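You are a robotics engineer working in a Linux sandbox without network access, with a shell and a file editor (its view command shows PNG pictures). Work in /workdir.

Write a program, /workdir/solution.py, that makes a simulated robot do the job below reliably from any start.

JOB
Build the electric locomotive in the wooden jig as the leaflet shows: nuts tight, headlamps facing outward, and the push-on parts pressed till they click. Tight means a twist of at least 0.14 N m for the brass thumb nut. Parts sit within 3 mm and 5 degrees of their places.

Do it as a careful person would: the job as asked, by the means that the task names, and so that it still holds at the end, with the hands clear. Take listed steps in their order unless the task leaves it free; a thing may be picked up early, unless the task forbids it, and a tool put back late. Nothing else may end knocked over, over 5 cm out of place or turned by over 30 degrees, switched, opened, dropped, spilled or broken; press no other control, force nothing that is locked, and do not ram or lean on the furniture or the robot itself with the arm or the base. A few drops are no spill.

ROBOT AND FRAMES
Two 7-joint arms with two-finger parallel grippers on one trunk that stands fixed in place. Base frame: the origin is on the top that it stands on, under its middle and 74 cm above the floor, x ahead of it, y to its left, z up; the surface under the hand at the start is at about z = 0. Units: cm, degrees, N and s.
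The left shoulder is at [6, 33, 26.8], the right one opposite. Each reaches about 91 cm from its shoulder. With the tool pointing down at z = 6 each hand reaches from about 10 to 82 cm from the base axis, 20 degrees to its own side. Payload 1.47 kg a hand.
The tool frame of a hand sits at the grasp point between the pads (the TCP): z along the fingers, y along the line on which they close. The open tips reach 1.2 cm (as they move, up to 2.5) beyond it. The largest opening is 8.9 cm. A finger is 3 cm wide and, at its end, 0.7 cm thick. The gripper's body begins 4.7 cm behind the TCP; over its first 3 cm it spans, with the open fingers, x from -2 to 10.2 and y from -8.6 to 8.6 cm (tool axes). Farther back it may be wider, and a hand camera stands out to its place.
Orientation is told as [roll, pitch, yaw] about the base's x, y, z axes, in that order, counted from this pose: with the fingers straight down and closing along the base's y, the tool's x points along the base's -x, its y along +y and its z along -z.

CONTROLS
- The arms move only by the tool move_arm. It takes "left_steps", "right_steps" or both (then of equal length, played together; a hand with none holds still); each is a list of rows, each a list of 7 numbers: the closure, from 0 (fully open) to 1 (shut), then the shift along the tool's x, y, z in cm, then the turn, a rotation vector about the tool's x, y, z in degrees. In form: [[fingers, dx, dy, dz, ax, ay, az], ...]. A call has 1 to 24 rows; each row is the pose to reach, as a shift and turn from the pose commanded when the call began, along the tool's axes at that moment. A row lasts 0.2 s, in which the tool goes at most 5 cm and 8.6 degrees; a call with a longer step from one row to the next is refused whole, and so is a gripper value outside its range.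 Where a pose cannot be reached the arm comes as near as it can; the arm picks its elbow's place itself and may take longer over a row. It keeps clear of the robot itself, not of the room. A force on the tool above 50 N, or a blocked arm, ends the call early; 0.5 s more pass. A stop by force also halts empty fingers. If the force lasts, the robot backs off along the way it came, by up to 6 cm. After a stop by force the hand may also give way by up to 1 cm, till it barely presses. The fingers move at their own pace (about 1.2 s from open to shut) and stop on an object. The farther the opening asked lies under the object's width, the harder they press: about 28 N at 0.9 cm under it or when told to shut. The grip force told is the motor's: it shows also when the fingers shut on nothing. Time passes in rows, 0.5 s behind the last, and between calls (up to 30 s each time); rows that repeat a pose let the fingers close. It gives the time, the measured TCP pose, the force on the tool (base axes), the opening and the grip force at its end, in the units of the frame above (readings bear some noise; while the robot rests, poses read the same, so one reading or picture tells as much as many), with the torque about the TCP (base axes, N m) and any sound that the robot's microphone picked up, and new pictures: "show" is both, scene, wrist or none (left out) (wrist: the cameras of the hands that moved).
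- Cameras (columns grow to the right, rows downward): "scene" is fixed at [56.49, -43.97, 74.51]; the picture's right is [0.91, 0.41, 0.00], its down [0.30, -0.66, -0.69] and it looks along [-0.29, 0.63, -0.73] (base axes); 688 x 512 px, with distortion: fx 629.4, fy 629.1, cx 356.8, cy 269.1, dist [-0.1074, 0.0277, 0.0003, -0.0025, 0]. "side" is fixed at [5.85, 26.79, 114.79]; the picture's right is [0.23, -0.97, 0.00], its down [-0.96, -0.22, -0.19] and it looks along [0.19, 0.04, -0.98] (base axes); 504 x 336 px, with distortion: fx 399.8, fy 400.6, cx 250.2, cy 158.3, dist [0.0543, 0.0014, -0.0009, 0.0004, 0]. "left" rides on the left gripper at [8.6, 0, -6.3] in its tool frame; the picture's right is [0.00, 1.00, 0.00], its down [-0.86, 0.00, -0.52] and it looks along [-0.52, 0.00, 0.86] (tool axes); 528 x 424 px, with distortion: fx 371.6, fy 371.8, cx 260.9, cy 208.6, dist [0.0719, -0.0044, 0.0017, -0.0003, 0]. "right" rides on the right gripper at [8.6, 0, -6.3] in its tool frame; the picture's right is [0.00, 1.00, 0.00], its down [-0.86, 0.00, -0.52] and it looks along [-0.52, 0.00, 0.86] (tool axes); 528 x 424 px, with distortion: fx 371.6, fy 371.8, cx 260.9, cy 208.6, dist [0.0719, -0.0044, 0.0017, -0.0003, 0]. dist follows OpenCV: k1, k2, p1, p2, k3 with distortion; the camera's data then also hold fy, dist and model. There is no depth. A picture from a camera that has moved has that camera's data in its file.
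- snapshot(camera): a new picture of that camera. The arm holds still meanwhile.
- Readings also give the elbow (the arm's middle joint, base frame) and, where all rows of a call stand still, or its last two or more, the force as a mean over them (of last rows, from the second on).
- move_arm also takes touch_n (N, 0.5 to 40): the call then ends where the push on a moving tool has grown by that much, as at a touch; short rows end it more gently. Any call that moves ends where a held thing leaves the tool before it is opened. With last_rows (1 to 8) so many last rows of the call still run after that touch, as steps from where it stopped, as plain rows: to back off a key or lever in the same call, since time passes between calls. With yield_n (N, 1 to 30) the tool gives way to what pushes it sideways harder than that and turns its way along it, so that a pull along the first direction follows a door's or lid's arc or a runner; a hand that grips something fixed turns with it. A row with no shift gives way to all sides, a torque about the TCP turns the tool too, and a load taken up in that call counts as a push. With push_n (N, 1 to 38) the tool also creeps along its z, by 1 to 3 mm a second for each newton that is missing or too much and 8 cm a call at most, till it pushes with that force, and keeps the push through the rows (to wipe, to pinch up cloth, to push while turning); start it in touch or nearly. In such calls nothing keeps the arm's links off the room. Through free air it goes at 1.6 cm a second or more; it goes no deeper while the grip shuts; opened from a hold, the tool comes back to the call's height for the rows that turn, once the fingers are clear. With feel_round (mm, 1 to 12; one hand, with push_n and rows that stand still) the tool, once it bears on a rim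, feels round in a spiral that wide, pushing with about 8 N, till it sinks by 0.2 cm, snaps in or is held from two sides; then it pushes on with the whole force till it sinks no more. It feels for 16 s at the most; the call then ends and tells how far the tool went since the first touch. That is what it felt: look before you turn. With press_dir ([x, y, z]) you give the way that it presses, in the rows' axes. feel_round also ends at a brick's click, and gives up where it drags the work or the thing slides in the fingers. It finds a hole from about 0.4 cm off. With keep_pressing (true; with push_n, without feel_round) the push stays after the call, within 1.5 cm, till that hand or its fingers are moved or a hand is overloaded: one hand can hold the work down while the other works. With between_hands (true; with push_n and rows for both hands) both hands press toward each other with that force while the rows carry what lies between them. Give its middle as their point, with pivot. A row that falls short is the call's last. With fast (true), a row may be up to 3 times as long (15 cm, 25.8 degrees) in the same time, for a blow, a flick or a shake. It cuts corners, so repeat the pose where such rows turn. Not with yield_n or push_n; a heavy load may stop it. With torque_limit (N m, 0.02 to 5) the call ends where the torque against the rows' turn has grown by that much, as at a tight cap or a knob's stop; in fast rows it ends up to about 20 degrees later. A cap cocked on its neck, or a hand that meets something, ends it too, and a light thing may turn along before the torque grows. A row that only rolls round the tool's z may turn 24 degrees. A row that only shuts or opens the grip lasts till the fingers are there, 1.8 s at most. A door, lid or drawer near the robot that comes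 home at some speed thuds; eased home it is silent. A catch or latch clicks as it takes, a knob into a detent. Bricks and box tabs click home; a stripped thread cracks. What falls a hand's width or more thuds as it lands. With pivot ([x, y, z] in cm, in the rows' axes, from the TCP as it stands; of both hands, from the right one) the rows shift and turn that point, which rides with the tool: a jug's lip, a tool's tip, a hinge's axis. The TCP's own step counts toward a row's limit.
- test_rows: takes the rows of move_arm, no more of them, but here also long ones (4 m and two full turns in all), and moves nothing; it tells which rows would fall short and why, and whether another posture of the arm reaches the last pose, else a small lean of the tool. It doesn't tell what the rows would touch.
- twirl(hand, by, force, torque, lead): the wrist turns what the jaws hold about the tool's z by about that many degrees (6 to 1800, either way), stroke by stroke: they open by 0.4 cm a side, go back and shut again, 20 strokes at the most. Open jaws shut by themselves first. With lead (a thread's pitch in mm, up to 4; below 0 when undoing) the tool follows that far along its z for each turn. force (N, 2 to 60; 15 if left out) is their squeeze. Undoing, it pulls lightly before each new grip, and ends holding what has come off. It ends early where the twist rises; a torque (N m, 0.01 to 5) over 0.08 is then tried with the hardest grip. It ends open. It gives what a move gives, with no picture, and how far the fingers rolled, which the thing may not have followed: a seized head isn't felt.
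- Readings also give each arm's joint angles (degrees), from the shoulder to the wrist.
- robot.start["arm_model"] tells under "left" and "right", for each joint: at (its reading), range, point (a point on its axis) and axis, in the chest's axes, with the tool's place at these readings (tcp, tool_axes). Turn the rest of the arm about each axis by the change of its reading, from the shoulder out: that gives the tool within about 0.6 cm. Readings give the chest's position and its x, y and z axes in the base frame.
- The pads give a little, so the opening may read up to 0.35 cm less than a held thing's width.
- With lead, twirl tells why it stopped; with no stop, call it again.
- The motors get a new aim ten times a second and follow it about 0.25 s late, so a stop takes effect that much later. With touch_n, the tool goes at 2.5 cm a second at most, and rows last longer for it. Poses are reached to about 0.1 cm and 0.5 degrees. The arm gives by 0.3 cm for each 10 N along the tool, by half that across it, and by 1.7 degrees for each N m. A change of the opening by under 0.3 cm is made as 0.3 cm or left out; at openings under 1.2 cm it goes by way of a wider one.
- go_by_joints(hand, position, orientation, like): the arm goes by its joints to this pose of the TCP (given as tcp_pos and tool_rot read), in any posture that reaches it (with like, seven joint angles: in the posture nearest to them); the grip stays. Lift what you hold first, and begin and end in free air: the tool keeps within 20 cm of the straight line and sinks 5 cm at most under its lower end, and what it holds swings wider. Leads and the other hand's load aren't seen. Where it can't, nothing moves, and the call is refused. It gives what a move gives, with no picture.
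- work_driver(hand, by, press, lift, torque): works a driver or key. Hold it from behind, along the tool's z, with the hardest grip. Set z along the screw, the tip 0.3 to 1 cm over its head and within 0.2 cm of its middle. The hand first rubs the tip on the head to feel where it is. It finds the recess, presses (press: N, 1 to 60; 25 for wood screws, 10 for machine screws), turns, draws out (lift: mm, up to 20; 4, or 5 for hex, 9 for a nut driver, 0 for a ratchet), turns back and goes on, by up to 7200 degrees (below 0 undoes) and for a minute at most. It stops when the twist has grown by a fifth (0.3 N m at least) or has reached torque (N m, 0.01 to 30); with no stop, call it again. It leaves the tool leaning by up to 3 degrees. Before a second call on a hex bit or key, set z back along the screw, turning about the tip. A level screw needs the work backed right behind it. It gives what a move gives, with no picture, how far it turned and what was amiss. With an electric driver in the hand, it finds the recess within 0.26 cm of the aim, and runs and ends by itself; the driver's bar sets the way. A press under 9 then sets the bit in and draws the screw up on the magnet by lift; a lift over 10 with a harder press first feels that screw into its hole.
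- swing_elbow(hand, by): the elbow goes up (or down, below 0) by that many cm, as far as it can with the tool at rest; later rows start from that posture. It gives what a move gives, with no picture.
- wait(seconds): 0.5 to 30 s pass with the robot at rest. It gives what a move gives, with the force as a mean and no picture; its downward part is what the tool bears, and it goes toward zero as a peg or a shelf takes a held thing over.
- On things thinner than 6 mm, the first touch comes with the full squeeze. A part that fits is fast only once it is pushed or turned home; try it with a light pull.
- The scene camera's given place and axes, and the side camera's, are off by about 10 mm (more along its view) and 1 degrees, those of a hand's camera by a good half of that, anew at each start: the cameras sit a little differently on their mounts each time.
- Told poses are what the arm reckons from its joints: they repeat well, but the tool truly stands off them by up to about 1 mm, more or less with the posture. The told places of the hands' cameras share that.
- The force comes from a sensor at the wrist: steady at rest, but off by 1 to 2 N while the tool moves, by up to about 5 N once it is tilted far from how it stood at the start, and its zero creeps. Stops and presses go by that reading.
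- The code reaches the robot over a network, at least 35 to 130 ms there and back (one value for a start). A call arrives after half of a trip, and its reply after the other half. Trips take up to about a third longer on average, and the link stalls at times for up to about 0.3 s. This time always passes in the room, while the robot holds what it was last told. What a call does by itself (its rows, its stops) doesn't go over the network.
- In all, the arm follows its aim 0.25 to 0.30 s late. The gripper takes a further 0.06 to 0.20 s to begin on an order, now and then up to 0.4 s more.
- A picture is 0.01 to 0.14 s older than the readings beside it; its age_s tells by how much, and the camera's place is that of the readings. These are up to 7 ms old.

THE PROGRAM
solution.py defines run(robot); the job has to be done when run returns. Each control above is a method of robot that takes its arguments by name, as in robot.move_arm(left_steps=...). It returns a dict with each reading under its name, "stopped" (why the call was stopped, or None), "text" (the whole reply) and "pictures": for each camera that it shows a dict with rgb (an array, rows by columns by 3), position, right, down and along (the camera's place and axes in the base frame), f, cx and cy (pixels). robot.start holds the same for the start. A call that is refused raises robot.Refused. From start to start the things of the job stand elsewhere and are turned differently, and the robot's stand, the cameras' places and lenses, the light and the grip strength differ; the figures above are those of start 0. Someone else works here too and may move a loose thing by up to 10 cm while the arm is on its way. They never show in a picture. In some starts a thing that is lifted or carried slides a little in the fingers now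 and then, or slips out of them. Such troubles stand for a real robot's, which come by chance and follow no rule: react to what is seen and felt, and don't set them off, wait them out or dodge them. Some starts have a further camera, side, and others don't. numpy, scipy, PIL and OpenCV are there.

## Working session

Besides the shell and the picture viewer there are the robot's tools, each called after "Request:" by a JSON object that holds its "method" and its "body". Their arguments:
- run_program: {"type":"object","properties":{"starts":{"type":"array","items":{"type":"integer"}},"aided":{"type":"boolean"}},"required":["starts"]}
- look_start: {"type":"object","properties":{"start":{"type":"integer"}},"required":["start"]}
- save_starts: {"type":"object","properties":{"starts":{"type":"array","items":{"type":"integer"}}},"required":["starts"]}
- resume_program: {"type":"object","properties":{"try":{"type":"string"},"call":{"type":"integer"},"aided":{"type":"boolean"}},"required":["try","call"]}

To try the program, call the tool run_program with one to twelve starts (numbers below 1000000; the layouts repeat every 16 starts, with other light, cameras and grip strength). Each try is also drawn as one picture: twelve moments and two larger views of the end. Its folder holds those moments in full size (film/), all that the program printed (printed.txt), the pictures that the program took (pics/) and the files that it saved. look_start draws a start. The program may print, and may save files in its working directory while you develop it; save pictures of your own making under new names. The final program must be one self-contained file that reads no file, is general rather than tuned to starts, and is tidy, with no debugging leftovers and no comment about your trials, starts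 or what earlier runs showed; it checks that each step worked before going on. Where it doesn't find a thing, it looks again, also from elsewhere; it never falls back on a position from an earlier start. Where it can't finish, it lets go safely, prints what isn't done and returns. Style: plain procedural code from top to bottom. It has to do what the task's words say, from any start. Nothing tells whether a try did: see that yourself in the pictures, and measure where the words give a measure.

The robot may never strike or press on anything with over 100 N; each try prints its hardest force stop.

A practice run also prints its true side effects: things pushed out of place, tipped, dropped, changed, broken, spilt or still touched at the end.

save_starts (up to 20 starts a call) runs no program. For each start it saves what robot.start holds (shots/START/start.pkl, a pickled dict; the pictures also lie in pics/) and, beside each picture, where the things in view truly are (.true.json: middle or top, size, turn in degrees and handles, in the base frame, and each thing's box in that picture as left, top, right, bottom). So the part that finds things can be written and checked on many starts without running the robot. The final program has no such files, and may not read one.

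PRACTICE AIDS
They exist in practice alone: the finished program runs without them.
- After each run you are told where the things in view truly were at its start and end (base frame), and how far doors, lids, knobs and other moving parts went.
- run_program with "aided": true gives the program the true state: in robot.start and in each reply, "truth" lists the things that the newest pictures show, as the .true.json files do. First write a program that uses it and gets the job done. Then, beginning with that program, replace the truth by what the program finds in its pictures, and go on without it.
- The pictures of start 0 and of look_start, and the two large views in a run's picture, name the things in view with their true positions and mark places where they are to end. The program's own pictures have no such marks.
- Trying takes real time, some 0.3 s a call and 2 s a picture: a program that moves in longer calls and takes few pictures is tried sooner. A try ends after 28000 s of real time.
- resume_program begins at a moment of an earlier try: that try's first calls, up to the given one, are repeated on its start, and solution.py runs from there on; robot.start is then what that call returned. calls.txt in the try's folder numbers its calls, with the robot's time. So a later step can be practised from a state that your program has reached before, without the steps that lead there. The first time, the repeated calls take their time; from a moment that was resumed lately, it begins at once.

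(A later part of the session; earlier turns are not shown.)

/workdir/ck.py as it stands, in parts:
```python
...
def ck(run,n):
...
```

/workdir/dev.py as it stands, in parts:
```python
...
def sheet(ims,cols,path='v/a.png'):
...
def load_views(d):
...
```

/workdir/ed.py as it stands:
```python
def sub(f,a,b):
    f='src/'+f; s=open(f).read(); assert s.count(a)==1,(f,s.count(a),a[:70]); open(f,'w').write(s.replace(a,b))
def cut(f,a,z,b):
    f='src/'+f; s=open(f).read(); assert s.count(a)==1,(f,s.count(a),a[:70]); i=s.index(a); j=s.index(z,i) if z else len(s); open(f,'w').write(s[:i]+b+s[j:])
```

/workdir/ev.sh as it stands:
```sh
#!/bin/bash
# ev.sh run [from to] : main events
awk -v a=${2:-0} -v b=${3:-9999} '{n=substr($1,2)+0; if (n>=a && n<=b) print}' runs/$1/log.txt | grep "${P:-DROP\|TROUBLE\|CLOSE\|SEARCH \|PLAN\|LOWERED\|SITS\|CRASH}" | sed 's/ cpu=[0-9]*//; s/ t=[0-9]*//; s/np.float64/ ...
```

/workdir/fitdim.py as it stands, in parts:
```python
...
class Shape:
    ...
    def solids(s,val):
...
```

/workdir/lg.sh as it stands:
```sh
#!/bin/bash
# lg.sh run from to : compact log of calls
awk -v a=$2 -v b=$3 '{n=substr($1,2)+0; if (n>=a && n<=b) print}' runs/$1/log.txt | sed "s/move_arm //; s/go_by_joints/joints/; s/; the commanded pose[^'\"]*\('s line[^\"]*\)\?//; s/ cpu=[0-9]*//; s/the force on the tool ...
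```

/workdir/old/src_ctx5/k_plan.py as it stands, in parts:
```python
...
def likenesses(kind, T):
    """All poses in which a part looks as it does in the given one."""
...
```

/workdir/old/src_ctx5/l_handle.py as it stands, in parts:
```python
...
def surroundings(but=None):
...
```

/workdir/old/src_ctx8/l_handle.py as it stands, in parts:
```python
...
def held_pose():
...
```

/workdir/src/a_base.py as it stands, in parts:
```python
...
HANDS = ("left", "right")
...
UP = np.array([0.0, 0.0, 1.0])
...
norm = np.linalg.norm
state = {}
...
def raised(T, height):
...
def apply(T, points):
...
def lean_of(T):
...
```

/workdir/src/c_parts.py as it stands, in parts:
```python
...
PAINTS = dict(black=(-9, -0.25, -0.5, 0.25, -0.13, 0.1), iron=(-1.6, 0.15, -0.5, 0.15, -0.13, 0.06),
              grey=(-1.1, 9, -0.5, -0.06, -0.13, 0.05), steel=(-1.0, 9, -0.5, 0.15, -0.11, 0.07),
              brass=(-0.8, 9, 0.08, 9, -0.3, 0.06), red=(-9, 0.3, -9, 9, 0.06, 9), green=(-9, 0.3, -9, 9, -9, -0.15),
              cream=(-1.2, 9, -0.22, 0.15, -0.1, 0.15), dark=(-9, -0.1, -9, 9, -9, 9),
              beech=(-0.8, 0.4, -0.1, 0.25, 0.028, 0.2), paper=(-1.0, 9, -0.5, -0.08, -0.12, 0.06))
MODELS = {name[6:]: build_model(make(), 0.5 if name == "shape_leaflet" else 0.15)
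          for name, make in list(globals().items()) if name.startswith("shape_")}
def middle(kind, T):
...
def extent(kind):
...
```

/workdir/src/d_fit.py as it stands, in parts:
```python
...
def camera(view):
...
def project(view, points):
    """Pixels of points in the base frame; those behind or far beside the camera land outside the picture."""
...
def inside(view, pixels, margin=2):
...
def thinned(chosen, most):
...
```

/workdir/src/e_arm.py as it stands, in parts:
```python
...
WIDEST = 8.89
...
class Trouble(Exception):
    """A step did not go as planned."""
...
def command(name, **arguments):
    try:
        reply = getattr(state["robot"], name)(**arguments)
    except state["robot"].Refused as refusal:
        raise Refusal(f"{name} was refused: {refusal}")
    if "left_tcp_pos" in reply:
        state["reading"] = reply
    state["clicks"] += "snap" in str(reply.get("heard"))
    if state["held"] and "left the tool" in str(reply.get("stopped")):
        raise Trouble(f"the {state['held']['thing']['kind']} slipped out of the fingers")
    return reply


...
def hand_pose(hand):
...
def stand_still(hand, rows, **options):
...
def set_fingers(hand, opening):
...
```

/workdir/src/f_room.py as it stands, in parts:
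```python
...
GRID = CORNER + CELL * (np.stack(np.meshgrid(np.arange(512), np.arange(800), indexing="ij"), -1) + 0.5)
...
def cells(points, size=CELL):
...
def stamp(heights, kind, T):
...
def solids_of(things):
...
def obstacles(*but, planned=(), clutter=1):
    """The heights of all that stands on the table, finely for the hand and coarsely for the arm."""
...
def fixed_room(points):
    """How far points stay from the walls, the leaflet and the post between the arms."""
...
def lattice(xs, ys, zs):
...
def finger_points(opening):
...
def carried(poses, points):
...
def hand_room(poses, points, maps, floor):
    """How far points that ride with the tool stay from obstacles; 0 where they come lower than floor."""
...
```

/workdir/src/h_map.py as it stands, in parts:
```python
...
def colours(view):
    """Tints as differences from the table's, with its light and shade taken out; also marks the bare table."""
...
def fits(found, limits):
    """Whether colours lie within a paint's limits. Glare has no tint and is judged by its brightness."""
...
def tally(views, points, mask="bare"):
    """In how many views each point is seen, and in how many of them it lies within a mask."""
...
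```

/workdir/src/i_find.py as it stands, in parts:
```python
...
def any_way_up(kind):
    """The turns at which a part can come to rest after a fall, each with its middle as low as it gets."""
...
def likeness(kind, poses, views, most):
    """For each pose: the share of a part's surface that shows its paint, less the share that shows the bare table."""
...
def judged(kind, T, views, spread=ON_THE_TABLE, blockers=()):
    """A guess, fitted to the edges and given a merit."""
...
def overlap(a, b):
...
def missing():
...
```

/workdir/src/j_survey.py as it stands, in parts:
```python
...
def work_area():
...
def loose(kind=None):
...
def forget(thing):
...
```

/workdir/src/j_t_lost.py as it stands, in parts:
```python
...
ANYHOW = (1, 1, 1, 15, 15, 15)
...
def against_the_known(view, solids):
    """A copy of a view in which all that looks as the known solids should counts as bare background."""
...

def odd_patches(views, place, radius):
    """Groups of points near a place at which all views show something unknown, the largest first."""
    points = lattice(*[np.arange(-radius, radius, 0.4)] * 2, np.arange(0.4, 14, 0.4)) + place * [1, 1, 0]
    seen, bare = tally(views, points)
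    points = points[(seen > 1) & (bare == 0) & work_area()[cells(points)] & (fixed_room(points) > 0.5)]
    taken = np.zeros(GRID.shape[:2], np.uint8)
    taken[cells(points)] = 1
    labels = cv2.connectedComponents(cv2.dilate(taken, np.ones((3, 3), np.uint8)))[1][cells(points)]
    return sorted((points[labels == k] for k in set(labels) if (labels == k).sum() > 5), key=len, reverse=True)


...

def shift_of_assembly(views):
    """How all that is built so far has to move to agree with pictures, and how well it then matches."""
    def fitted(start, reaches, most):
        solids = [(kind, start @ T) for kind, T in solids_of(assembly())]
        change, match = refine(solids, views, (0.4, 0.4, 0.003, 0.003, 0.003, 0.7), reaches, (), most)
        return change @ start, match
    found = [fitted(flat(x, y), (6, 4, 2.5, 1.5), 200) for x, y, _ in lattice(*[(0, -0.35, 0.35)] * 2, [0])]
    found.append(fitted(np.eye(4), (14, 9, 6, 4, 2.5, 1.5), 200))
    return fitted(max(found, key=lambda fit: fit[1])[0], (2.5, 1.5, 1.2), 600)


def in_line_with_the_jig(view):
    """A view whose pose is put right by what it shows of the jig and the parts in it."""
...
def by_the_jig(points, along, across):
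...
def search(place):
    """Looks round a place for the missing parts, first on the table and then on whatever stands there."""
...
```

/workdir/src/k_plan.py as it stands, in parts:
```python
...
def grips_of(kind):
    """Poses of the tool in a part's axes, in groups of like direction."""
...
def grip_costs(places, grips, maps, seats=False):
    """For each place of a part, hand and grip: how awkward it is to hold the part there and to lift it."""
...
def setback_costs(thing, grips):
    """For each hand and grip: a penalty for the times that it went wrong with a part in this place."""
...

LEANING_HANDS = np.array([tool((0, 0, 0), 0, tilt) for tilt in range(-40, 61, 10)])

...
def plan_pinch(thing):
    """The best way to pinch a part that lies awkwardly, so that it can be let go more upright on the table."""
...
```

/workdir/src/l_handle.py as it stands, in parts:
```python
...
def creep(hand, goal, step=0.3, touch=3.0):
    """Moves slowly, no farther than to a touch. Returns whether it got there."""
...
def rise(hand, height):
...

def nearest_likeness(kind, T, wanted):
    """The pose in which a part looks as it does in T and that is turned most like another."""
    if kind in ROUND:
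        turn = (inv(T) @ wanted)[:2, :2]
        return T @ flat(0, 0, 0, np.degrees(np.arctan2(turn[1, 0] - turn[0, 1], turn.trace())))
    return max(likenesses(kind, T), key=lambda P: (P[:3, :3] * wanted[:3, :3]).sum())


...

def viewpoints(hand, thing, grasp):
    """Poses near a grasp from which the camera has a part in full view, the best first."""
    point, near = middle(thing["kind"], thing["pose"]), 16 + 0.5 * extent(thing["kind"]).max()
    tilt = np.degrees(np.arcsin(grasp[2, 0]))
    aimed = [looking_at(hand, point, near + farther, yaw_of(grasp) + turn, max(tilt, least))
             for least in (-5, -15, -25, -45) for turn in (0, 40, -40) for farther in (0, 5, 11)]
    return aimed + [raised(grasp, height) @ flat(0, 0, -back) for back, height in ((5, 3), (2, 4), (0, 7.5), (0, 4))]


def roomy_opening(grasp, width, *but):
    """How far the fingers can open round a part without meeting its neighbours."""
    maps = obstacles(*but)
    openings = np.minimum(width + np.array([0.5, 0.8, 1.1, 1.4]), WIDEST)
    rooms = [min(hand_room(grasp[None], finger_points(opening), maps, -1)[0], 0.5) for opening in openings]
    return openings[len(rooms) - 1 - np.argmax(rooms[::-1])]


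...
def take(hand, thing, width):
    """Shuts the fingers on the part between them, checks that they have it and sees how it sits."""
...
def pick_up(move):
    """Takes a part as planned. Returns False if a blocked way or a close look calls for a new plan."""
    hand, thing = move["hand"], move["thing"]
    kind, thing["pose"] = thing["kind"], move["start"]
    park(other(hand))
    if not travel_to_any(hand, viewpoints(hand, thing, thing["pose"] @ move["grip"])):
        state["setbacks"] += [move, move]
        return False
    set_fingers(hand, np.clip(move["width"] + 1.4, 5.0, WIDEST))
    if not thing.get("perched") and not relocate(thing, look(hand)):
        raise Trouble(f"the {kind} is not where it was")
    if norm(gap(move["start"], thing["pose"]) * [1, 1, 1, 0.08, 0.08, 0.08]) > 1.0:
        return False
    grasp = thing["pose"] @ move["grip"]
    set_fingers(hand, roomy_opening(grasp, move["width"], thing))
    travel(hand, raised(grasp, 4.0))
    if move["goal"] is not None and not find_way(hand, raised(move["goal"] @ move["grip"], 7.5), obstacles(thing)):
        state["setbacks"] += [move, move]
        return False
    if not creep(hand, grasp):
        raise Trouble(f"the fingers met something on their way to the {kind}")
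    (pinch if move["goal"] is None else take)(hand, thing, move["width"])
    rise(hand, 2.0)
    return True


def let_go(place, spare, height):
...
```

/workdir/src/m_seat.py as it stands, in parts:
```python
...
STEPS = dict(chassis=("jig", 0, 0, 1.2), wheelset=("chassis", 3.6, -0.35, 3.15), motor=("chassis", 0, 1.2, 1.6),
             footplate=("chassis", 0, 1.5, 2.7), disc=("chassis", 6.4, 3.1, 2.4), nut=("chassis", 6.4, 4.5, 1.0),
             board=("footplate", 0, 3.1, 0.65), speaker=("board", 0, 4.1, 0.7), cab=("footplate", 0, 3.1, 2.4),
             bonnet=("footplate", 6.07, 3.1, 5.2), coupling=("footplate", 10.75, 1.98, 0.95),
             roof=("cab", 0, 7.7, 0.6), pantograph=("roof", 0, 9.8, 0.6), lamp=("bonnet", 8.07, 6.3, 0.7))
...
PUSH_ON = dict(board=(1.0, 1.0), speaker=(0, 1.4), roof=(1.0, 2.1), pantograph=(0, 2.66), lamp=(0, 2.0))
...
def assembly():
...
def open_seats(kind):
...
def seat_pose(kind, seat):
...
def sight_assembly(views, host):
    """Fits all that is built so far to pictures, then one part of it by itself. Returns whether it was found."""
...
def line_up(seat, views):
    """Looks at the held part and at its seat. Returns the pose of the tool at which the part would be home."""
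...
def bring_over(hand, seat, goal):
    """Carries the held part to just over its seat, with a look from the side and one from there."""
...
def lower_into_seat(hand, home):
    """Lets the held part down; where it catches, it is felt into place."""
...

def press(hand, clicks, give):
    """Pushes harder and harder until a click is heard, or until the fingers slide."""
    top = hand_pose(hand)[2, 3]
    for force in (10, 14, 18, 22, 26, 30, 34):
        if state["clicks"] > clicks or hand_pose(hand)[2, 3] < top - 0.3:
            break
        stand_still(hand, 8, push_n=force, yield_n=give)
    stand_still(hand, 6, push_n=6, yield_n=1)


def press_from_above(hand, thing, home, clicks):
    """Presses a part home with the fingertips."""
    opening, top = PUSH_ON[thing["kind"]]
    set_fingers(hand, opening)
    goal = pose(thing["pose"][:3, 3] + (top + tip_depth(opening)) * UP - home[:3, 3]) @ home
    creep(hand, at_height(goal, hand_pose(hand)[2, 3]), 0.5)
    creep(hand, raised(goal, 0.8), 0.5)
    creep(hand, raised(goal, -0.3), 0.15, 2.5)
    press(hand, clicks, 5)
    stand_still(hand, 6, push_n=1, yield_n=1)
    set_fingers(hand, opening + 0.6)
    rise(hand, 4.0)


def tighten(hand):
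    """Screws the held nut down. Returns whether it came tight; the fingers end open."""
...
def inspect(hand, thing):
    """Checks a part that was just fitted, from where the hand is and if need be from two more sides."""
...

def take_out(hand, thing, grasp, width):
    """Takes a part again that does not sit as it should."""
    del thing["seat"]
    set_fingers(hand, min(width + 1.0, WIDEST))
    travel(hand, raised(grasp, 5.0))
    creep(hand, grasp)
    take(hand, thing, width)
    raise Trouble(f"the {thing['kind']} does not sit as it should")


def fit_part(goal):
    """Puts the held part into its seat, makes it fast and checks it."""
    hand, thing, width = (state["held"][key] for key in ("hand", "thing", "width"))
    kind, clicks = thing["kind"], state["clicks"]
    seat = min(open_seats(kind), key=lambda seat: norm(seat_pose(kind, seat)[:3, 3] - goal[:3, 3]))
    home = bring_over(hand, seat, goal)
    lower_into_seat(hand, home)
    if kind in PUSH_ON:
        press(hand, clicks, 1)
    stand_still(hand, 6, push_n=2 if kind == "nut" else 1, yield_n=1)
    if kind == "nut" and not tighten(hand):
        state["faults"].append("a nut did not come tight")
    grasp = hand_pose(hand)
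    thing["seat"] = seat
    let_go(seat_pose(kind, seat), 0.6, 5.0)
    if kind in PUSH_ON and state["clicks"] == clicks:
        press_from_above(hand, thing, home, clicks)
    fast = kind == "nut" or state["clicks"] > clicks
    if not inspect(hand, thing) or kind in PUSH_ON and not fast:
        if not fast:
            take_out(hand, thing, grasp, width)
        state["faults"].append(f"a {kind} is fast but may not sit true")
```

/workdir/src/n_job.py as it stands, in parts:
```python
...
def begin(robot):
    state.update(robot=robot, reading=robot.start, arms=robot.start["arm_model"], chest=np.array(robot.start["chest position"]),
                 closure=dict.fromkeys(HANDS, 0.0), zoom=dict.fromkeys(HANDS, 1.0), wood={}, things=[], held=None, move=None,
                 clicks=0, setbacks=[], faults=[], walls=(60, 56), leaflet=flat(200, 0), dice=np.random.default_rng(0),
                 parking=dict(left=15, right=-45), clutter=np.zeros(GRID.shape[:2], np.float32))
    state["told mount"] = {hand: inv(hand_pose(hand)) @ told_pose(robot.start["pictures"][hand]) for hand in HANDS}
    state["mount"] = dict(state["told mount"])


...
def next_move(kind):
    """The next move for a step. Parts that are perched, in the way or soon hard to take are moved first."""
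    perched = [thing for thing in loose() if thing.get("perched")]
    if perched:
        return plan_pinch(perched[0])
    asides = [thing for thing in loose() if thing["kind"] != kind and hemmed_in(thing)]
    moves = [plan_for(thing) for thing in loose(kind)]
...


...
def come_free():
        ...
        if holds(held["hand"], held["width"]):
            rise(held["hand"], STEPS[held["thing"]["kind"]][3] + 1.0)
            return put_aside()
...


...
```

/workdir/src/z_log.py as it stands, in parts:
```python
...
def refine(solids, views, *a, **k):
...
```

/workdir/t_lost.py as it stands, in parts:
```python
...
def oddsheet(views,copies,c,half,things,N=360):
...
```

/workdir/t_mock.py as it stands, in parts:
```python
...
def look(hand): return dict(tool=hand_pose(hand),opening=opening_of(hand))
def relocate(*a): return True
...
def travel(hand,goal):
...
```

```bash
cd /workdir; f(){ echo "== $1"; P="view .*views_round\|CLOSE\|SEARCH \|DROP" W=46 ./ev.sh $1 $2 $3 | sed 's/ views_round.*//; s/\[[0-9]*\] view /v/; s/ left/l/; s/ right/r/' | tr '\n' ' '; echo; ls runs/$1 | grep recover | tr '\n' ' ' | sed 's/ck_//g; s/_recover.pkl.gz//g'; echo; }; f 022_start10 222 260; f 022_start13 469 500; f 022_start11 935 975; f 022_start15 802 854; f 022_start8 516 700; f 022_start9 1052 1089; f 022_start12 1487 1560; f 022_start12 459 490;  f 022_start9 190 240; f 022_start11 330 420
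```

```text
== 022_start10
[222] DROP motor:o [26.89 17.15 5.96] [227] SEARCH [27.5 18.4 6.1] ['motor'] v40l v41l v42l v43l v44l v45l [249] CLOSE motor False 0.09 perched True [41. v46l v47l v48l [259] CLOSE motor False 0.09 perched True [37. 
0224 0269 0311 0328 0341 0354 0368 0383 0397 0415 0430 0449 
== 022_start13
[469] DROP board:o [32.01 -3.03 6.86] [474] SEARCH [33.3 -3.4 7.] ['board'] v84r v85r v86r v87l v88l v89l [500] CLOSE board False 0.05 perched True [58. [500] SEARCH [32. -3. -0] ['board'] 
0254 0398 0471 0560 0620 0678 0690 0702 0714 0726 0783 0858 0871 0884 
== 022_start11
[935] DROP pantograph:o [31.85 2.17 13.59] [940] SEARCH [31.3 0.8 13.7] ['pantograph'] v154l v155l v156l v157l v158l v159l [960] CLOSE pantograph True 0.21 perched True  v160r v161r v162r [975] CLOSE pantograph True 0.28 perched True  
0260 0337 0379 0548 0652 0842 0937 0960 0975 0993 1006 1022 1039 1053 1067 1081 1095 1109 
== 022_start15
[802] DROP coupling:o [31.89 7.74 6.12] [807] SEARCH [32.5 8.9 6.1] ['coupling'] v131l v132l v133l v134l v135l v136l [830] CLOSE coupling True 0.26 perched True [3 v137l v138l v139l [854] CLOSE coupling False 0.09 perched True [ [854] SEARCH [32.6 7.8 -1.5] ['coupling'] 
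0316 0617 0804 0839 1016 1058 1068 1100 1112 1124 1272 1288 1305 1322 
== 022_start8
[516] DROP nut:o [31.87 -4.51 8.69] [521] SEARCH [33. -3.8 8.6] ['nut'] v90r v91r v92r v93r v94r v95r [544] CLOSE nut False 0 perched True [0 0 0] u [544] SEARCH [31.8 1.9 -0] ['nut'] v96l v97l v98l v117r v118r v119r [668] CLOSE nut True 0.6 perched False [45.52  [668] SEARCH [45.5 -4.8 -0] ['nut'] v120r v121r v122r v123r v124r v125r [688] CLOSE nut True 0.2 perched True [31.96 - 
0057 0158 0248 0518 0648 0700 0782 0808 0827 0860 0896 0934 0972 1007 1043 
== 022_start9
[1052] DROP lamp:o [31.96 59.97 10.16] [1057] SEARCH [31.3 58.9 10.4] ['lamp'] v179l v180l v181l v182l v183l v184l [1077] CLOSE lamp True 0.19 perched True [32.3 v185l v186l v187l [1089] CLOSE lamp True 0.1 perched True [32.25 
0131 0198 0210 0222 0245 0249 0606 0697 1054 1077 1089 1101 1133 1147 1161 1251 1267 1280 1294 1308 
== 022_start12
v235l v236l v237l [1499] CLOSE lamp True 0.11 perched True [32.1 v238l v239l v240l [1525] CLOSE lamp False 0.04 perched True [34. [1525] SEARCH [34.4 5.5 1.5] ['lamp'] v241l v242l v243l v244l v245l v246l [1545] CLOSE lamp True 0.13 perched True [31.9 
0110 0268 0459 0711 1060 1167 1396 1487 1509 
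== 022_start12
[462] SEARCH [40.2 28.1 11.8] ['nut'] v77l v78l v79l v80l v81l v82l [485] CLOSE nut True 0.49 perched True [38.76  
0110 0268 0459 0711 1060 1167 1396 1487 1509 
== 022_start9
v41l v42l v43l [198] CLOSE wheelset True 0.23 perched True [3 v44l v45l v46l [210] CLOSE wheelset True 0.24 perched True [3 v47l v48l v49l [222] CLOSE wheelset True 0.23 perched True [3 v50l v51l v52l [234] CLOSE wheelset True 0.23 perched True [3 
0131 0198 0210 0222 0245 0249 0606 0697 1054 1077 1089 1101 1133 1147 1161 1251 1267 1280 1294 1308 
== 022_start11
[335] DROP disc:b [34.03 -6.41 13.09] [340] SEARCH [38.3 -5. 13.] ['disc'] v58r v59r v60r v61r v62r v63r [365] CLOSE disc True 0.17 perched True [51.08 [382] SEARCH [43.7 -7.4 4.9] ['disc'] v64r v65r v66r v67r v68r v69r [405] CLOSE disc True 0.45 perched False [43.6 
0260 0337 0379 0548 0652 0842 0937 0960 0975 0993 1006 1022 1039 1053 1067 1081 1095 1109 
```

```bash
cd /workdir; cat > t_cases.py <<'E'
exec(open('t_lost.py').read().split("if __name__")[0])
_V={}
def views_of(run):
    if run not in _V: _V.clear(); _V[run]={v['number']:v for v in load_views(run)}
    return _V[run]
def prep(run,nums,kind):
    """state as at the first of the views; the part of that kind that is astray is left out"""
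    V=views_of(run); v=V[nums[0]]
    cks=sorted(int(os.path.basename(p)[3:7]) for p in glob.glob(f'runs/{run}/ck_*')); ck(run,max(c for c in cks if c<=v['call']))
    state['dice']=np.random.default_rng(0); state['held']=None
    keep=[T for k,T in v['things']]
    state['things']=[t for t in state['things'] if 'seat' in t or (not t.get('perched') and any(np.allclose(t['pose'],T,atol=.05) for T in keep))]
    views=[dict(V[n]) for n in nums]
    truth=[t for n in nums for t in V[n]['truth'] or [] if kind in t['name']]
    return views,{tuple(t['centre']):t.get('tilt') for t in truth}
E
cat > t.py <<'E'
exec(open('t_cases.py').read())
for run in sys.argv[1:]:
    L=open(f'runs/{run}/log.txt').read().split('\n'); nums=[int(re.search(r'view (\d+)',l)[1]) for l in L if 'views_round' in l and '  view' in l]
    groups=[nums[i:i+3] for i in range(0,len(nums)-2,3)]; seen=set()
    for g in groups[:14]:
        views,_=prep(run,g,'x'); kind=next((k for k in STEPS if open_seats(k)),None)
        if not kind: continue
        for seat in open_seats(kind):
            S=seat_pose(kind,seat); c=middle(kind,S)
            vs=[v for v in views if inside(v,project(v,c[None]),40).all()]
            if len(vs)<2: continue
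            vs=[in_line_with_the_jig(v) for v in vs]; res=[]
            for h in np.arange(0,min(STEPS[kind][3],1.0)+.1,.25):
                T=raised(S,h); ch,m=refine([(kind,T)],vs,(.1,.1,.1,1,1,2),(3,2,1.5,1.2),solids_of(assembly()),600,T); res.append((m,(ch@T)[2,3]-S[2,3],likeness(kind,(ch@T)[None],vs,200)[0]))
            tr=[t['centre'] for n in g for t in views_of(run)[n]['truth'] or [] if kind in t['name'] and norm(np.array(t['centre'])-c)<1.5]
            print(run[-2:],g[0],kind,'d',round(norm(camera(vs[0])[:3,3]-c)),np.round(max(res),2),'TRUE %s'%np.round(tr[0]-c,1) if tr else '',flush=True)
E
python t.py 022_start10 022_start11 022_start12 022_start8 > a.txt & python t.py 022_start13 022_start15 022_start9 022_start14; wait; cat a.txt
```

```text
13 84 board d 30 [0.82 0.15 0.75] TRUE [-0.  -0.1  0.2]
13 87 board d 37 [0.77 0.16 0.65] TRUE [-0.  -0.1  0.2]
13 90 board d 30 [0.84 0.17 0.76] TRUE [-0.  -0.1  0.2]
13 107 board d 30 [0.82 0.15 0.76] TRUE [-0.  -0.1  0.2]
13 124 board d 30 [0.81 0.17 0.75] TRUE [-0.  -0.1  0.2]
15 54 nut d 27 [0.12 0.74 0.  ] 
15 54 nut d 31 [0.12 0.   0.01] 
15 100 bonnet d 27 [0.26 0.8  0.04] 
15 131 coupling d 31 [0.63 0.   0.86] TRUE [ 0.1 -0.1  0. ]
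15 134 coupling d 22 [0.68 0.03 0.57] TRUE [ 0.1 -0.1  0. ]
15 137 coupling d 23 [ 0.17 -0.02  0.13] 
15 140 coupling d 31 [0.2  0.71 0.26] 
15 143 coupling d 26 [0.17 0.73 0.09] 
15 146 coupling d 41 [ 0.28 -0.06  0.55] 
15 149 coupling d 38 [0.23 0.01 0.45] 
t9 26 wheelset d 35 [0.27 0.06 0.36] 
t9 26 wheelset d 38 [ 0.23 -0.08  0.37] 
t9 29 wheelset d 25 [0.16 1.01 0.16] 
t9 35 wheelset d 25 [0.17 0.8  0.2 ] 
t9 38 wheelset d 32 [ 0.23 -0.12  0.28] 
t9 38 wheelset d 33 [0.21 0.99 0.2 ] 
t9 41 wheelset d 23 [0.19 1.07 0.35] 
t9 41 wheelset d 26 [0.18 0.98 0.16] 
t9 44 wheelset d 24 [ 0.26 -0.13  0.44] 
t9 44 wheelset d 26 [0.21 0.25 0.24] 
t9 47 wheelset d 23 [0.21 0.23 0.42] 
t9 47 wheelset d 26 [0.19 1.01 0.15] 
t9 50 wheelset d 23 [ 0.17 -0.03  0.41] 
t9 50 wheelset d 26 [0.19 0.85 0.32] 
t9 179 lamp d 26 [ 0.17  0.79 -0.01] 
t9 179 lamp d 34 [ 0.16  0.02 -0.03] 
14 81 speaker d 32 [0.24 0.43 0.04] 
10 40 motor d 31 [0.68 0.07 0.82] TRUE [ 0.1 -0.  -0. ]
10 49 motor d 43 [0.66 0.07 0.74] TRUE [ 0.1 -0.  -0. ]
10 55 motor d 37 [0.69 0.1  0.76] TRUE [ 0.1 -0.  -0. ]
11 58 disc d 32 [0.12 0.49 0.91] 
11 58 disc d 32 [0.12 0.94 0.98] 
11 64 disc d 34 [0.1  0.74 0.97] 
11 154 pantograph d 23 [0.65 0.21 0.92] 
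12 22 wheelset d 35 [ 0.16 -0.04  0.58] 
12 77 nut d 34 [0.15 0.03 0.01] 
12 116 bonnet d 33 [ 0.15  0.76 -0.14] 
12 116 bonnet d 30 [ 0.24  0.68 -0.01] 
12 119 bonnet d 25 [0.19 0.49 0.12] 
t8 48 wheelset d 31 [0.16 1.01 0.01] 
t8 90 nut d 29 [0.12 1.   0.01] 
t8 90 nut d 29 [0.82 0.48 0.92] TRUE [0.1 0.1 0.5]
t8 93 nut d 22 [ 0.16  1.03 -0.03] 
t8 93 nut d 23 [0.9  0.47 0.88] TRUE [0.1 0.1 0.5]
t8 96 nut d 31 [0.16 1.05 0.03] 
t8 96 nut d 27 [0.88 0.55 0.81] TRUE [0.1 0.1 0.5]
t8 120 nut d 35 [0.89 0.46 0.56] TRUE [0.1 0.1 0.5]
t8 123 nut d 23 [0.18 0.73 0.  ] 
t8 123 nut d 23 [0.88 0.49 0.9 ] TRUE [0.1 0.1 0.5]
t8 126 nut d 30 [ 0.19  1.01 -0.1 ] 
t8 126 nut d 30 [ 0.18  0.5  -0.11] 
t8 129 nut d 24 [ 0.11 -0.06  0.02] 
```

```bash
cd /workdir; cat > e1.py <<'E'
from ed import *
# clicks since the last fitted part
sub('e_arm.py','''state["clicks"] += "snap" in str(reply.get("heard"))''','''state["clicked"] |= "snap" in str(reply.get("heard"))''')
sub('n_job.py','clicks=0,','clicked=False,')
sub('m_seat.py','def press(hand, clicks, give):','def press(hand, give):')
sub('m_seat.py','if state["clicks"] > clicks or hand_pose','if state["clicked"] or hand_pose')
sub('m_seat.py','def press_from_above(hand, thing, home, clicks):','def press_from_above(hand, thing, home):')
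sub('m_seat.py','press(hand, clicks, 5)','press(hand, 5)')
cut('m_seat.py','def take_out(hand, thing, grasp, width):',None,'''def take_out(hand, thing, grasp, width):
    """Takes a part again that does not sit as it should."""
    del thing["seat"]
    set_fingers(hand, min(width + 1.0, WIDEST))
    travel(hand, raised(grasp, 5.0))
    creep(hand, grasp)
    take(hand, thing, width)
    raise Trouble(f"the {thing['kind']} does not sit as it should")


def fit_part(goal):
    """Puts the held part into its seat, makes it fast and checks it."""
    hand, thing, width = (state["held"][key] for key in ("hand", "thing", "width"))
    kind = thing["kind"]
    seat = min(open_seats(kind), key=lambda seat: norm(seat_pose(kind, seat)[:3, 3] - goal[:3, 3]))
    home = line_up(seat, []) if thing.get("on its seat") else bring_over(hand, seat, goal)
    lower_into_seat(hand, home)
    if kind in PUSH_ON:
        press(hand, 1)
    stand_still(hand, 6, push_n=2 if kind == "nut" else 1, yield_n=1)
    fast = kind == "nut" and tighten(hand)
    grasp = hand_pose(hand)
    thing["seat"] = seat
    let_go(seat_pose(kind, seat), 0.6, 5.0)
    if kind in PUSH_ON and not state["clicked"]:
        press_from_above(hand, thing, home)
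    fast, state["clicked"] = fast or state["clicked"], False
    if not inspect(hand, thing) or kind in (*PUSH_ON, "nut") and not fast:
        if not fast:
            take_out(hand, thing, grasp, width)
        state["faults"].append(f"a {kind} is fast but may not sit true")
''')
sub('l_handle.py','''def nearest_likeness(kind, T, wanted):''','''def lift_off(height):
    """Lifts the held part gently. One that something holds fast is left where it is."""
    hand, thing = state["held"]["hand"], state["held"]["thing"]
    start = hand_pose(hand)
    if not creep(hand, raised(start, 1.5), 0.15, 3.5):
        creep(hand, start, 0.15)
        let_go(held_pose(), 0.6, 5.0)
        raise Trouble(f"something holds the {thing['kind']} fast")
    rise(hand, height - 1.5)


def nearest_likeness(kind, T, wanted):''')
sub('l_handle.py','''    openings = np.minimum(width + np.array([0.5, 0.8, 1.1, 1.4]), WIDEST)
    rooms = [min(hand_room(grasp[None], finger_points(opening), maps, -1)[0], 0.5) for opening in openings]
    return openings[len(rooms) - 1 - np.argmax(rooms[::-1])]''','''    openings = np.minimum(width + np.array([1.4, 1.1, 0.8, 0.5]), WIDEST)
    rooms = [min(hand_room(grasp[None], finger_points(opening), maps, -1)[0], 0.5) for opening in openings]
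    return openings[np.argmax(rooms) if max(rooms) > 0 else -1]''')
sub('l_handle.py','''def viewpoints(hand, thing, grasp):''','''def touch_up(thing, view):
    """Fits a perched part anew, from where it was seen before. Returns whether it is there."""
    if by_the_jig(thing["pose"][:3, 3], 16, 9):
        sight_assembly([view], assembly()[0])
    change, match = refine(solids_of([thing]), [view], (0.1, 0.1, 0.03, 1, 1, 1), (5, 3, 2, 1.2), surroundings(thing))
    thing["pose"] = change @ thing["pose"]
    return match > 0.2


def viewpoints(hand, thing, grasp):''')
sub('l_handle.py','''    if not thing.get("perched") and not relocate(thing, look(hand)):''','''    if not (touch_up if thing.get("perched") else relocate)(thing, look(hand)):''')
sub('l_handle.py','''    rise(hand, 2.0)
    return True''','''    if not thing.get("on its seat"):
        lift_off(2.0) if thing.get("perched") else rise(hand, 2.0)
    return True''')
sub('k_plan.py','''LEANING_HANDS = ''','''def plan_finish(thing):
    """The best way to take hold of a part that has come to rest on its seat, so as to make it fast there."""
    grips = grips_of(thing["kind"])[grips_of(thing["kind"])["fitting"]]
    starts = likenesses(thing["kind"], thing["pose"])
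    costs = grip_costs(starts, grips, obstacles(thing), seats=True) + setback_costs(thing, grips)
    start, best = np.unravel_index(costs.argmin(), costs.shape)
    grip = grips[best % len(grips)]
    return dict(thing=thing, cost=costs.min(), hand=HANDS[best // len(grips)], grip=grip["tool"], width=grip["width"],
                group=grip["group"], start=starts[start], goal=starts[start], seated=True)


LEANING_HANDS = ''')
sub('n_job.py','''        return plan_pinch(perched[0])''','''        return (plan_finish if perched[0].get("on its seat") else plan_pinch)(perched[0])''')
sub('n_job.py','''            rise(held["hand"], STEPS[held["thing"]["kind"]][3] + 1.0)''','''            lift_off(STEPS[held["thing"]["kind"]][3] + 1.0)''')
E
python e1.py; grep -n "clicks" src/*.py t_mock.py; cat > t.py <<'E'
exec(open('t_cases.py').read())
run,kind=sys.argv[1],sys.argv[2]; nums=[int(a) for a in sys.argv[3].split(',')]; c=np.array([float(a) for a in sys.argv[4].split(',')]); half=float(sys.argv[5])
views,tr=prep(run,nums,kind); print(tr,missing())
views=[in_line_with_the_jig(v) for v in views]
S=surroundings(); C=[against_the_known(v,S) for v in views]
print([(len(p),p.mean(0).round(1).tolist()) for p in odd_patches(C,c,18)][:12])
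sheet(oddsheet(views,C,c,half,[],420),3)
E
python t.py 022_start9 lamp 179,180,181 32,58,6 12
```

```text
t_mock.py:62:    scene(s); t=time.process_time(); m=Mock(); state.update(robot=m,reading=m.r(),closure=dict.fromkeys(HANDS,0.),clicks=0,dice=np.random.default_rng(0),faults=[],move=None,held=None)
{} ['lamp']
[(793, [34.4, 53.1, 5.0])]
```

View /workdir/v/a.png

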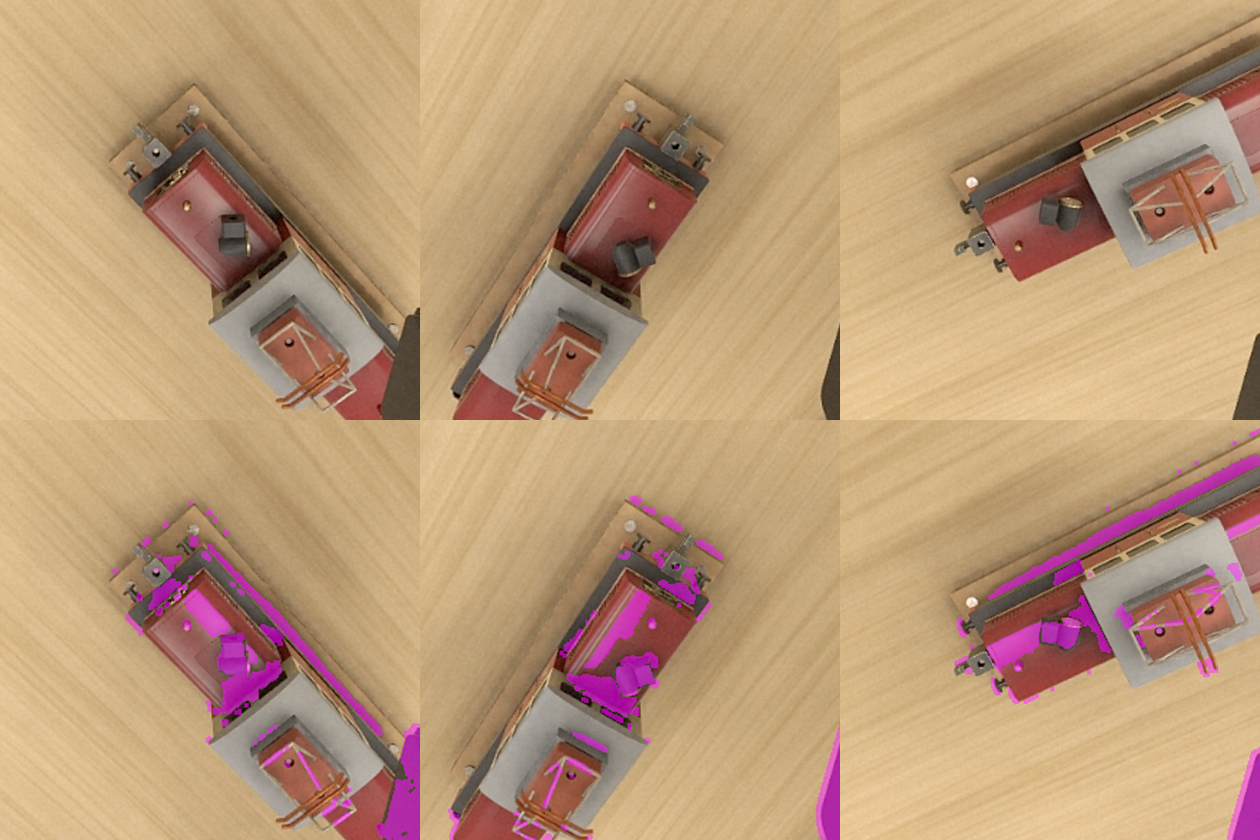

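```bash
cd /workdir; for r in runs/0{14,15,16,17,18,19,20,21,22}_*; do [ -f $r/log.txt ] && grep -H "slipped out\|no longer in the\|left the tool" $r/log.txt | grep TROUBLE | sed 's/runs.//; s/.log.txt//; s/ cpu=[0-9]*//; s/TROUBLE the //; s/ out of the fingers//' ; done; ls runs | cut -c1-3 | uniq -c | tr '\n' ' '
```

```text
019_start17:[134 t=234] wheelset slipped
019_start17:[245 t=417] motor slipped
019_start17:[515 t=1214] speaker slipped
019_start21:[91 t=161] wheelset slipped
019_start21:[324 t=546] disc slipped
019_start21:[382 t=637] disc slipped
019_start21:[479 t=778] nut slipped
019_start22:[53 t=100] coupling slipped
019_start22:[567 t=1183] bonnet slipped
022_start11:[379 t=643] disc slipped
022_start13:[398 t=812] nut slipped
022_start8:[700 t=1264] nut slipped
      1 002       1 003       1 004       4 005       1 006       1 007       1 008       1 009       8 010       8 011       2 012       1 013       1 014       1 015       1 016       1 017       1 018       8 019       1 020       6 021       8 022 
```

```bash
cd /workdir; for x in 019_start17:134 019_start17:245 019_start17:515 019_start21:91 019_start21:324 019_start21:382 019_start21:479 019_start22:53 019_start22:567 022_start11:379 022_start13:398 022_start8:700; do r=${x%:*}; n=${x#*:}; echo "$x $(grep 'PLAN' runs/$r/log.txt | awk -v n=$n '{m=substr($1,2)+0; if (m<=n) l=$0} END{print l}' | sed 's/.*PLAN//; s/ w .*//; s/  */ /g') -> $(W=400 ./lg.sh $r $n $n | grep -o '> [a-z]* \|tcp \[[^]]*\]' | tr '\n' ' ')"; done
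```

```text
019_start17:134  wheelset right 0.5 True [36.38 25.62 0. ] [22.12 -6.67 2.21] -> > joints  tcp [35.29,17.25,14.97] 
019_start17:245  motor left 0.0 True [35.88 -0.12 0. ] [21.97 -2.93 3.75] -> > l  tcp [35.82,-0.03,5.62] 
019_start17:515  speaker right 10.5 False [-0.06 15.88 -0.01] [36.12 -0.12 0. ] -> > r  tcp [32.11,1.15,10.8] 
019_start21:91  wheelset right 0.0 True [36.85 15.9 -0.02] [26.93 10.56 2.19] -> > joints  tcp [34.24,14.3,8.98] 
019_start21:324  disc left 0.5 True [51.41 44.9 -0.01] [26.98 0.68 5.64] -> > joints  tcp [49.58,27.99,22.49] 
019_start21:382  disc left 11.2 False [ 5.64 43.79 -0. ] [24.88 59.88 0. ] -> > joints  tcp [12.46,42.43,10.02] 
019_start21:479  nut left 0.5 True [32.35 49.03 -0.01] [26.98 0.65 7.04] -> > joints  tcp [38.72,24.55,12.88] 
019_start22:53  coupling left 19.3 False [26.97 -4.81 -0. ] [19.05 -1.95 0. ] -> > joints  tcp [20.89,-3.48,5.06] 
019_start22:567  bonnet left 0.2 True [ 35.13 -23.79 -0.05] [32.03 -4.09 5.71] -> > joints  tcp [34.76,-21.45,12.64] 
022_start11:379  disc left 6.9 PINCH [51.08 -9.89 1.68]  -> > l  tcp [43.56,-5.6,6.76] 
022_start13:398  nut left 0.0 True [52.69 34.98 0.02] [32.3 -9.32 7.06] -> > joints  tcp [47.67,9.24,12.95] 
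022_start8:700  nut left 1.2 PINCH [31.96 -3.9 8.38]  -> > joints  tcp [36.28,-4.61,13.64] 
```

```bash
cd /workdir; cat > e1.py <<'E'
from ed import *
sub('../t_mock.py','clicks=0','clicked=False')
cut('j_t_lost.py','def odd_patches(views, place, radius):','def shift_of_assembly(views):','''def odd_patches(kind, views, place, radius):
    """Groups of points near a place at which all views show something unknown in a part's colours, the largest first."""
    for view in views:
        painted = np.any([fits(colours(view), np.array(PAINTS[paint])) for paint in set(MODELS[kind]["paints"]) - {"dark"}], 0)
        view["odd"] = cv2.morphologyEx(np.uint8(painted & ~view["bare"]), cv2.MORPH_CLOSE, np.ones((3, 3), np.uint8)) > 0
    points = lattice(*[np.arange(-radius, radius, 0.4)] * 2, np.arange(0.4, 14, 0.4)) + place * [1, 1, 0]
    seen, odd = tally(views, points, "odd")
    points = points[(seen > 1) & (odd == seen) & work_area()[cells(points)] & (fixed_room(points) > 0.5)]
    taken = np.zeros(GRID.shape[:2], np.uint8)
    taken[cells(points)] = 1
    labels = cv2.connectedComponents(taken)[1][cells(points)]
    return sorted((points[labels == k] for k in set(labels) if (labels == k).sum() > 3), key=len, reverse=True)


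def supports(solids):
    """The least and the most that the height of some solids may be at each cell."""
    heights = np.zeros(GRID.shape[:2], np.float32)
    for kind, T in solids:
        stamp(heights, kind, T)
    block = np.ones((3, 3), np.uint8)
    return cv2.erode(heights, block), cv2.dilate(heights, block)


def misfit(kind, poses, heights):
    """How far each pose of a part has to be raised or lowered to rest on the table or on something else."""
    model = MODELS[kind]
    points = carried(poses, np.vstack([thinned(model["skin"], 80), thinned(model["edge"], 80)]))
    least, most = ((surface[cells(points)] - points[..., 2]).max(1) for surface in heights)
    return np.clip(0, least - 0.1, most + 0.1)


def placed(kind, middles, turns, heights):
    """Poses of a part with the given turns that bring its middle near to some places, resting on what is there."""
    poses = np.tile(np.eye(4), (len(middles), 1, 1))
    poses[:, :3, :3], poses[:, :3, 3] = turns.as_matrix(), middles - turns.apply(MODELS[kind]["centre"])
    poses[:, 2, 3] += misfit(kind, poses, heights)
    return poses


def evolve(kind, patch, turns, views, heights):
    """The poses near a patch in which a part agrees best with the colours, bred from some turns by trial and selection."""
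    dice, model = state["dice"], MODELS[kind]
    arms = turns.apply(dice.choice(model["skin"], len(turns)) - model["centre"]) / 2
    poses = placed(kind, dice.choice(patch, len(turns)) - arms, turns, heights)
    merits = likeness(kind, poses, views, 60)
    for kept, step in zip((96, 48, 32, 24, 16, 12, 8, 6, 4), np.geomspace(0.3, 0.05, 9)):
        poses = np.repeat(poses[np.argsort(-merits)[:kept]], 20, 0)
        steps = dice.normal(0, step, (len(poses), 6)) * (np.arange(len(poses)) % 20 > 0)[:, None]
        turns = Rotation.from_matrix(poses[:, :3, :3]) * Rotation.from_rotvec(steps[:, 3:] * 1.5 / np.roll(extent(kind), 1).clip(2))
        poses = placed(kind, carried(poses, model["centre"][None])[:, 0] + steps[:, :3], turns, heights)
        merits = likeness(kind, poses, views, 60 + 1500 // kept).reshape(kept, 20)
        poses, merits = poses[20 * np.arange(kept) + merits.argmax(1)], merits.max(1)
    return list(poses[merits > 0.3])


def any_attitude(kind, patch, views, heights):
    """Poses for a part at a patch: from each of the ways in which it can rest, and from any turn at all."""
    dice = state["dice"]
    spins = Rotation.from_rotvec(np.outer(dice.uniform(0, 360, 1000), UP), degrees=True)
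    families = [spins * Rotation.from_rotvec(turn, degrees=True) for turn in any_way_up(kind)]
    families.append(Rotation.from_quat(dice.normal(size=(4000, 4))))
    return [T for turns in families for T in evolve(kind, patch, turns, views, heights)]


def best_guess(kind, poses, views, spread, solids):
    """The best fit from some poses that rests on something and runs into nothing. In doubt it is upright."""
    found, heights = [judged(kind, T, views, spread, solids) for T in poses], supports(solids[:-1])
    found = [guess for guess in found if abs(misfit(kind, guess["pose"][None], heights)[0]) < 0.3]
    found = [guess for guess in found if not any(overlap(guess, dict(kind=k, pose=T)) for k, T in solids[:-1])]
    return max(found, key=lambda guess: guess["merit"] * (1 + 0.05 * (guess["pose"][2, 2] > 0.9)),
               default=dict(kind=kind, pose=np.eye(4), merit=0))


def best_perch(kind, patches, views, solids):
    heights = supports(solids[:-1])
    return best_guess(kind, [T for patch in patches for T in any_attitude(kind, patch, views, heights)], views, ANYHOW, solids)


''')
E
python e1.py; cat > t_perch.py <<'E'
exec(open('t_cases.py').read())
CASES=dict(A=('022_start9','lamp',(179,180,181),(32,58,6),18),B=('022_start9','wheelset',(38,39,40),(32,50,2),18),B2=('022_start9','wheelset',(41,42,43),None,0),
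 C=('022_start12','lamp',(235,236,237),None,0),C2=('022_start12','lamp',(241,242,243),(34,5,1),18),C3=('022_start12','lamp',(244,245,246),None,0),
 D=('022_start12','nut',(77,78,79),(40,28,1),18),D2=('022_start12','nut',(80,81,82),None,0),E=('022_start11','disc',(58,59,60),(38,-5,1),18),E2=('022_start11','disc',(61,62,63),None,0),
 F=('019_start17','speaker',(96,97,98),(26,0,0),18))
def aim(views):
    A=np.zeros((3,3)); b=np.zeros(3)
    for v in views: C=camera(v); M=np.eye(3)-np.outer(C[:3,2],C[:3,2]); A+=M; b+=M@C[:3,3]
    return np.linalg.solve(A,b)
def load(name):
    run,kind,nums,c,r=CASES[name]; views,tr=prep(run,nums,kind); c=aim(views) if c is None else np.array(c,float); r=r or 3+extent(kind).max()/2
    if kind not in missing(): forget(min(loose(kind),key=lambda t:norm(t['pose'][:3,3]-c)))
    if by_the_jig(c,16,9): views=[in_line_with_the_jig(v) for v in views]
    return kind,views,c,r,tr
if __name__=='__main__':
  ims=[]
  for name in sys.argv[2:]:
    kind,views,c,r,tr=load(name); t=time.process_time()
    S=surroundings(); C=[against_the_known(v,S) for v in views]; P=odd_patches(kind,C,c,r)
    F=[best_perch(kind,[p],C,S) for p in P[:6]]
    print(name,kind,tr,len(P),round(time.process_time()-t),[(len(p),round(float(g['merit']),2),middle(kind,g['pose']).round(1).tolist(),int(lean_of(g['pose']))) for p,g in zip(P,F)],flush=True)
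    if F:
        g=max(F,key=lambda g:g['merit']); ims+=oddsheet(views,C,middle(kind,g['pose']),2+extent(kind).max()/2,[g],220)
  sheet(ims,6,sys.argv[1])
E
python t_perch.py v/a.png A B B2 E E2 > a.txt & python t_perch.py v/b.png C C2 C3 D D2 F; wait; cat a.txt
```

```text
C lamp {} 12 30 [(14, 0.0, [-0.1, 0.0, 1.0], 0), (8, 0.0, [-0.1, 0.0, 1.0], 0), (7, 0.0, [-0.1, 0.0, 1.0], 0), (7, 0.0, [-0.1, 0.0, 1.0], 0), (6, 0.14, [31.9, 5.5, 9.9], 14), (6, 0.0, [-0.1, 0.0, 1.0], 0)]
C2 lamp {} 14 33 [(24, 0.0, [-0.1, 0.0, 1.0], 0), (16, 0.0, [-0.1, 0.0, 1.0], 0), (12, 0.15, [32.0, 5.7, 10.0], 7), (10, 0.0, [-0.1, 0.0, 1.0], 0), (10, 0.0, [-0.1, 0.0, 1.0], 0), (8, 0.0, [-0.1, 0.0, 1.0], 0)]
C3 lamp {} 10 32 [(26, 0.0, [-0.1, 0.0, 1.0], 0), (24, 0.0, [-0.1, 0.0, 1.0], 0), (20, 0.0, [-0.1, 0.0, 1.0], 0), (14, 0.12, [32.0, 5.8, 10.0], 27), (11, 0.0, [35.5, 5.1, 6.2], 148), (9, 0.0, [-0.1, 0.0, 1.0], 0)]
D nut {(38.6, 31.2, 1.6): 180, (24.2, 36.9, 0.6): 0} 8 29 [(24, 0.53, [38.8, 31.2, 1.7], 2), (14, 0.52, [38.8, 31.2, 1.7], 3), (12, 0.54, [38.8, 31.2, 1.7], 3), (11, 0.54, [38.8, 31.2, 1.7], 3), (11, 0.53, [38.8, 31.2, 1.7], 3), (10, 0.54, [38.8, 31.2, 1.7], 3)]
D2 nut {(38.6, 31.2, 1.6): 180, (24.2, 36.9, 0.6): 0} 8 29 [(20, 0.41, [38.8, 31.2, 1.7], 179), (19, 0.41, [38.8, 31.2, 1.7], 179), (17, 0.42, [38.8, 31.2, 1.5], 8), (11, 0.42, [38.8, 31.2, 1.7], 179), (7, 0.42, [38.8, 31.2, 1.7], 179), (5, 0.3, [38.8, 31.1, 1.7], 29)]
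F speaker {(26.7, -0.5, 1.3): 133} 107 25 [(56, 0.05, [9.3, 1.4, 6.3], 82), (39, 0.05, [9.0, 1.6, 6.0], 85), (35, 0.05, [8.9, 1.5, 5.8], 83), (32, 0.37, [26.7, -0.5, 1.4], 105), (28, 0.05, [8.9, 1.8, 5.9], 15), (23, 0.37, [26.6, -0.5, 1.1], 104)]
A lamp {} 36 30 [(39, 0.0, [-0.1, 0.0, 1.0], 0), (37, 0.08, [35.5, 52.4, 5.5], 9), (34, 0.09, [35.1, 47.5, 6.4], 20), (33, 0.0, [-0.1, 0.0, 1.0], 0), (32, 0.0, [-0.1, 0.0, 1.0], 0), (30, 0.09, [35.2, 47.6, 6.6], 19)]
B wheelset {(25.2, 64.0, 1.4): 11, (35.8, 54.9, 2.0): 28} 74 27 [(47, 0.36, [36.0, 54.8, 1.9], 34), (41, 0.35, [36.0, 54.8, 1.9], 23), (38, 0.34, [35.9, 54.8, 1.9], 22), (34, 0.35, [36.0, 54.8, 1.9], 23), (29, 0.36, [36.0, 54.8, 1.9], 22), (28, 0.36, [36.0, 54.8, 1.9], 157)]
B2 wheelset {(25.2, 64.0, 1.4): 11, (35.8, 54.9, 2.0): 28} 92 23 [(37, 0.29, [36.0, 54.8, 1.9], 52), (35, 0.07, [35.8, 56.0, 3.4], 23), (34, 0.29, [36.0, 54.8, 1.9], 133), (33, 0.28, [36.0, 54.8, 1.9], 40), (30, 0.29, [36.0, 54.8, 1.9], 99), (27, 0.05, [32.6, 56.2, 4.4], 170)]
E disc {(31.8, 41.5, 0.7): 0, (51.0, -9.6, 1.7): 48} 84 22 [(40, 0.13, [50.9, -9.7, 1.6], 137), (38, 0.15, [50.9, -9.7, 1.5], 40), (20, 0.1, [50.8, -9.2, 1.9], 93), (17, 0.25, [51.0, -9.7, 1.2], 34), (17, 0.19, [51.1, -9.5, 0.7], 13), (16, 0.2, [51.0, -9.6, 0.9], 8)]
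E2 disc {(31.8, 41.5, 0.7): 0, (51.0, -9.6, 1.7): 48} 29 22 [(26, 0.17, [51.9, -10.3, 1.9], 72), (20, 0.13, [53.7, -15.7, 1.8], 112), (19, 0.18, [51.7, -10.0, 1.5], 107), (15, 0.17, [51.9, -10.2, 1.9], 73), (15, 0.13, [51.9, -10.9, 2.0], 102), (14, 0.19, [51.9, -10.3, 1.9], 73)]
```

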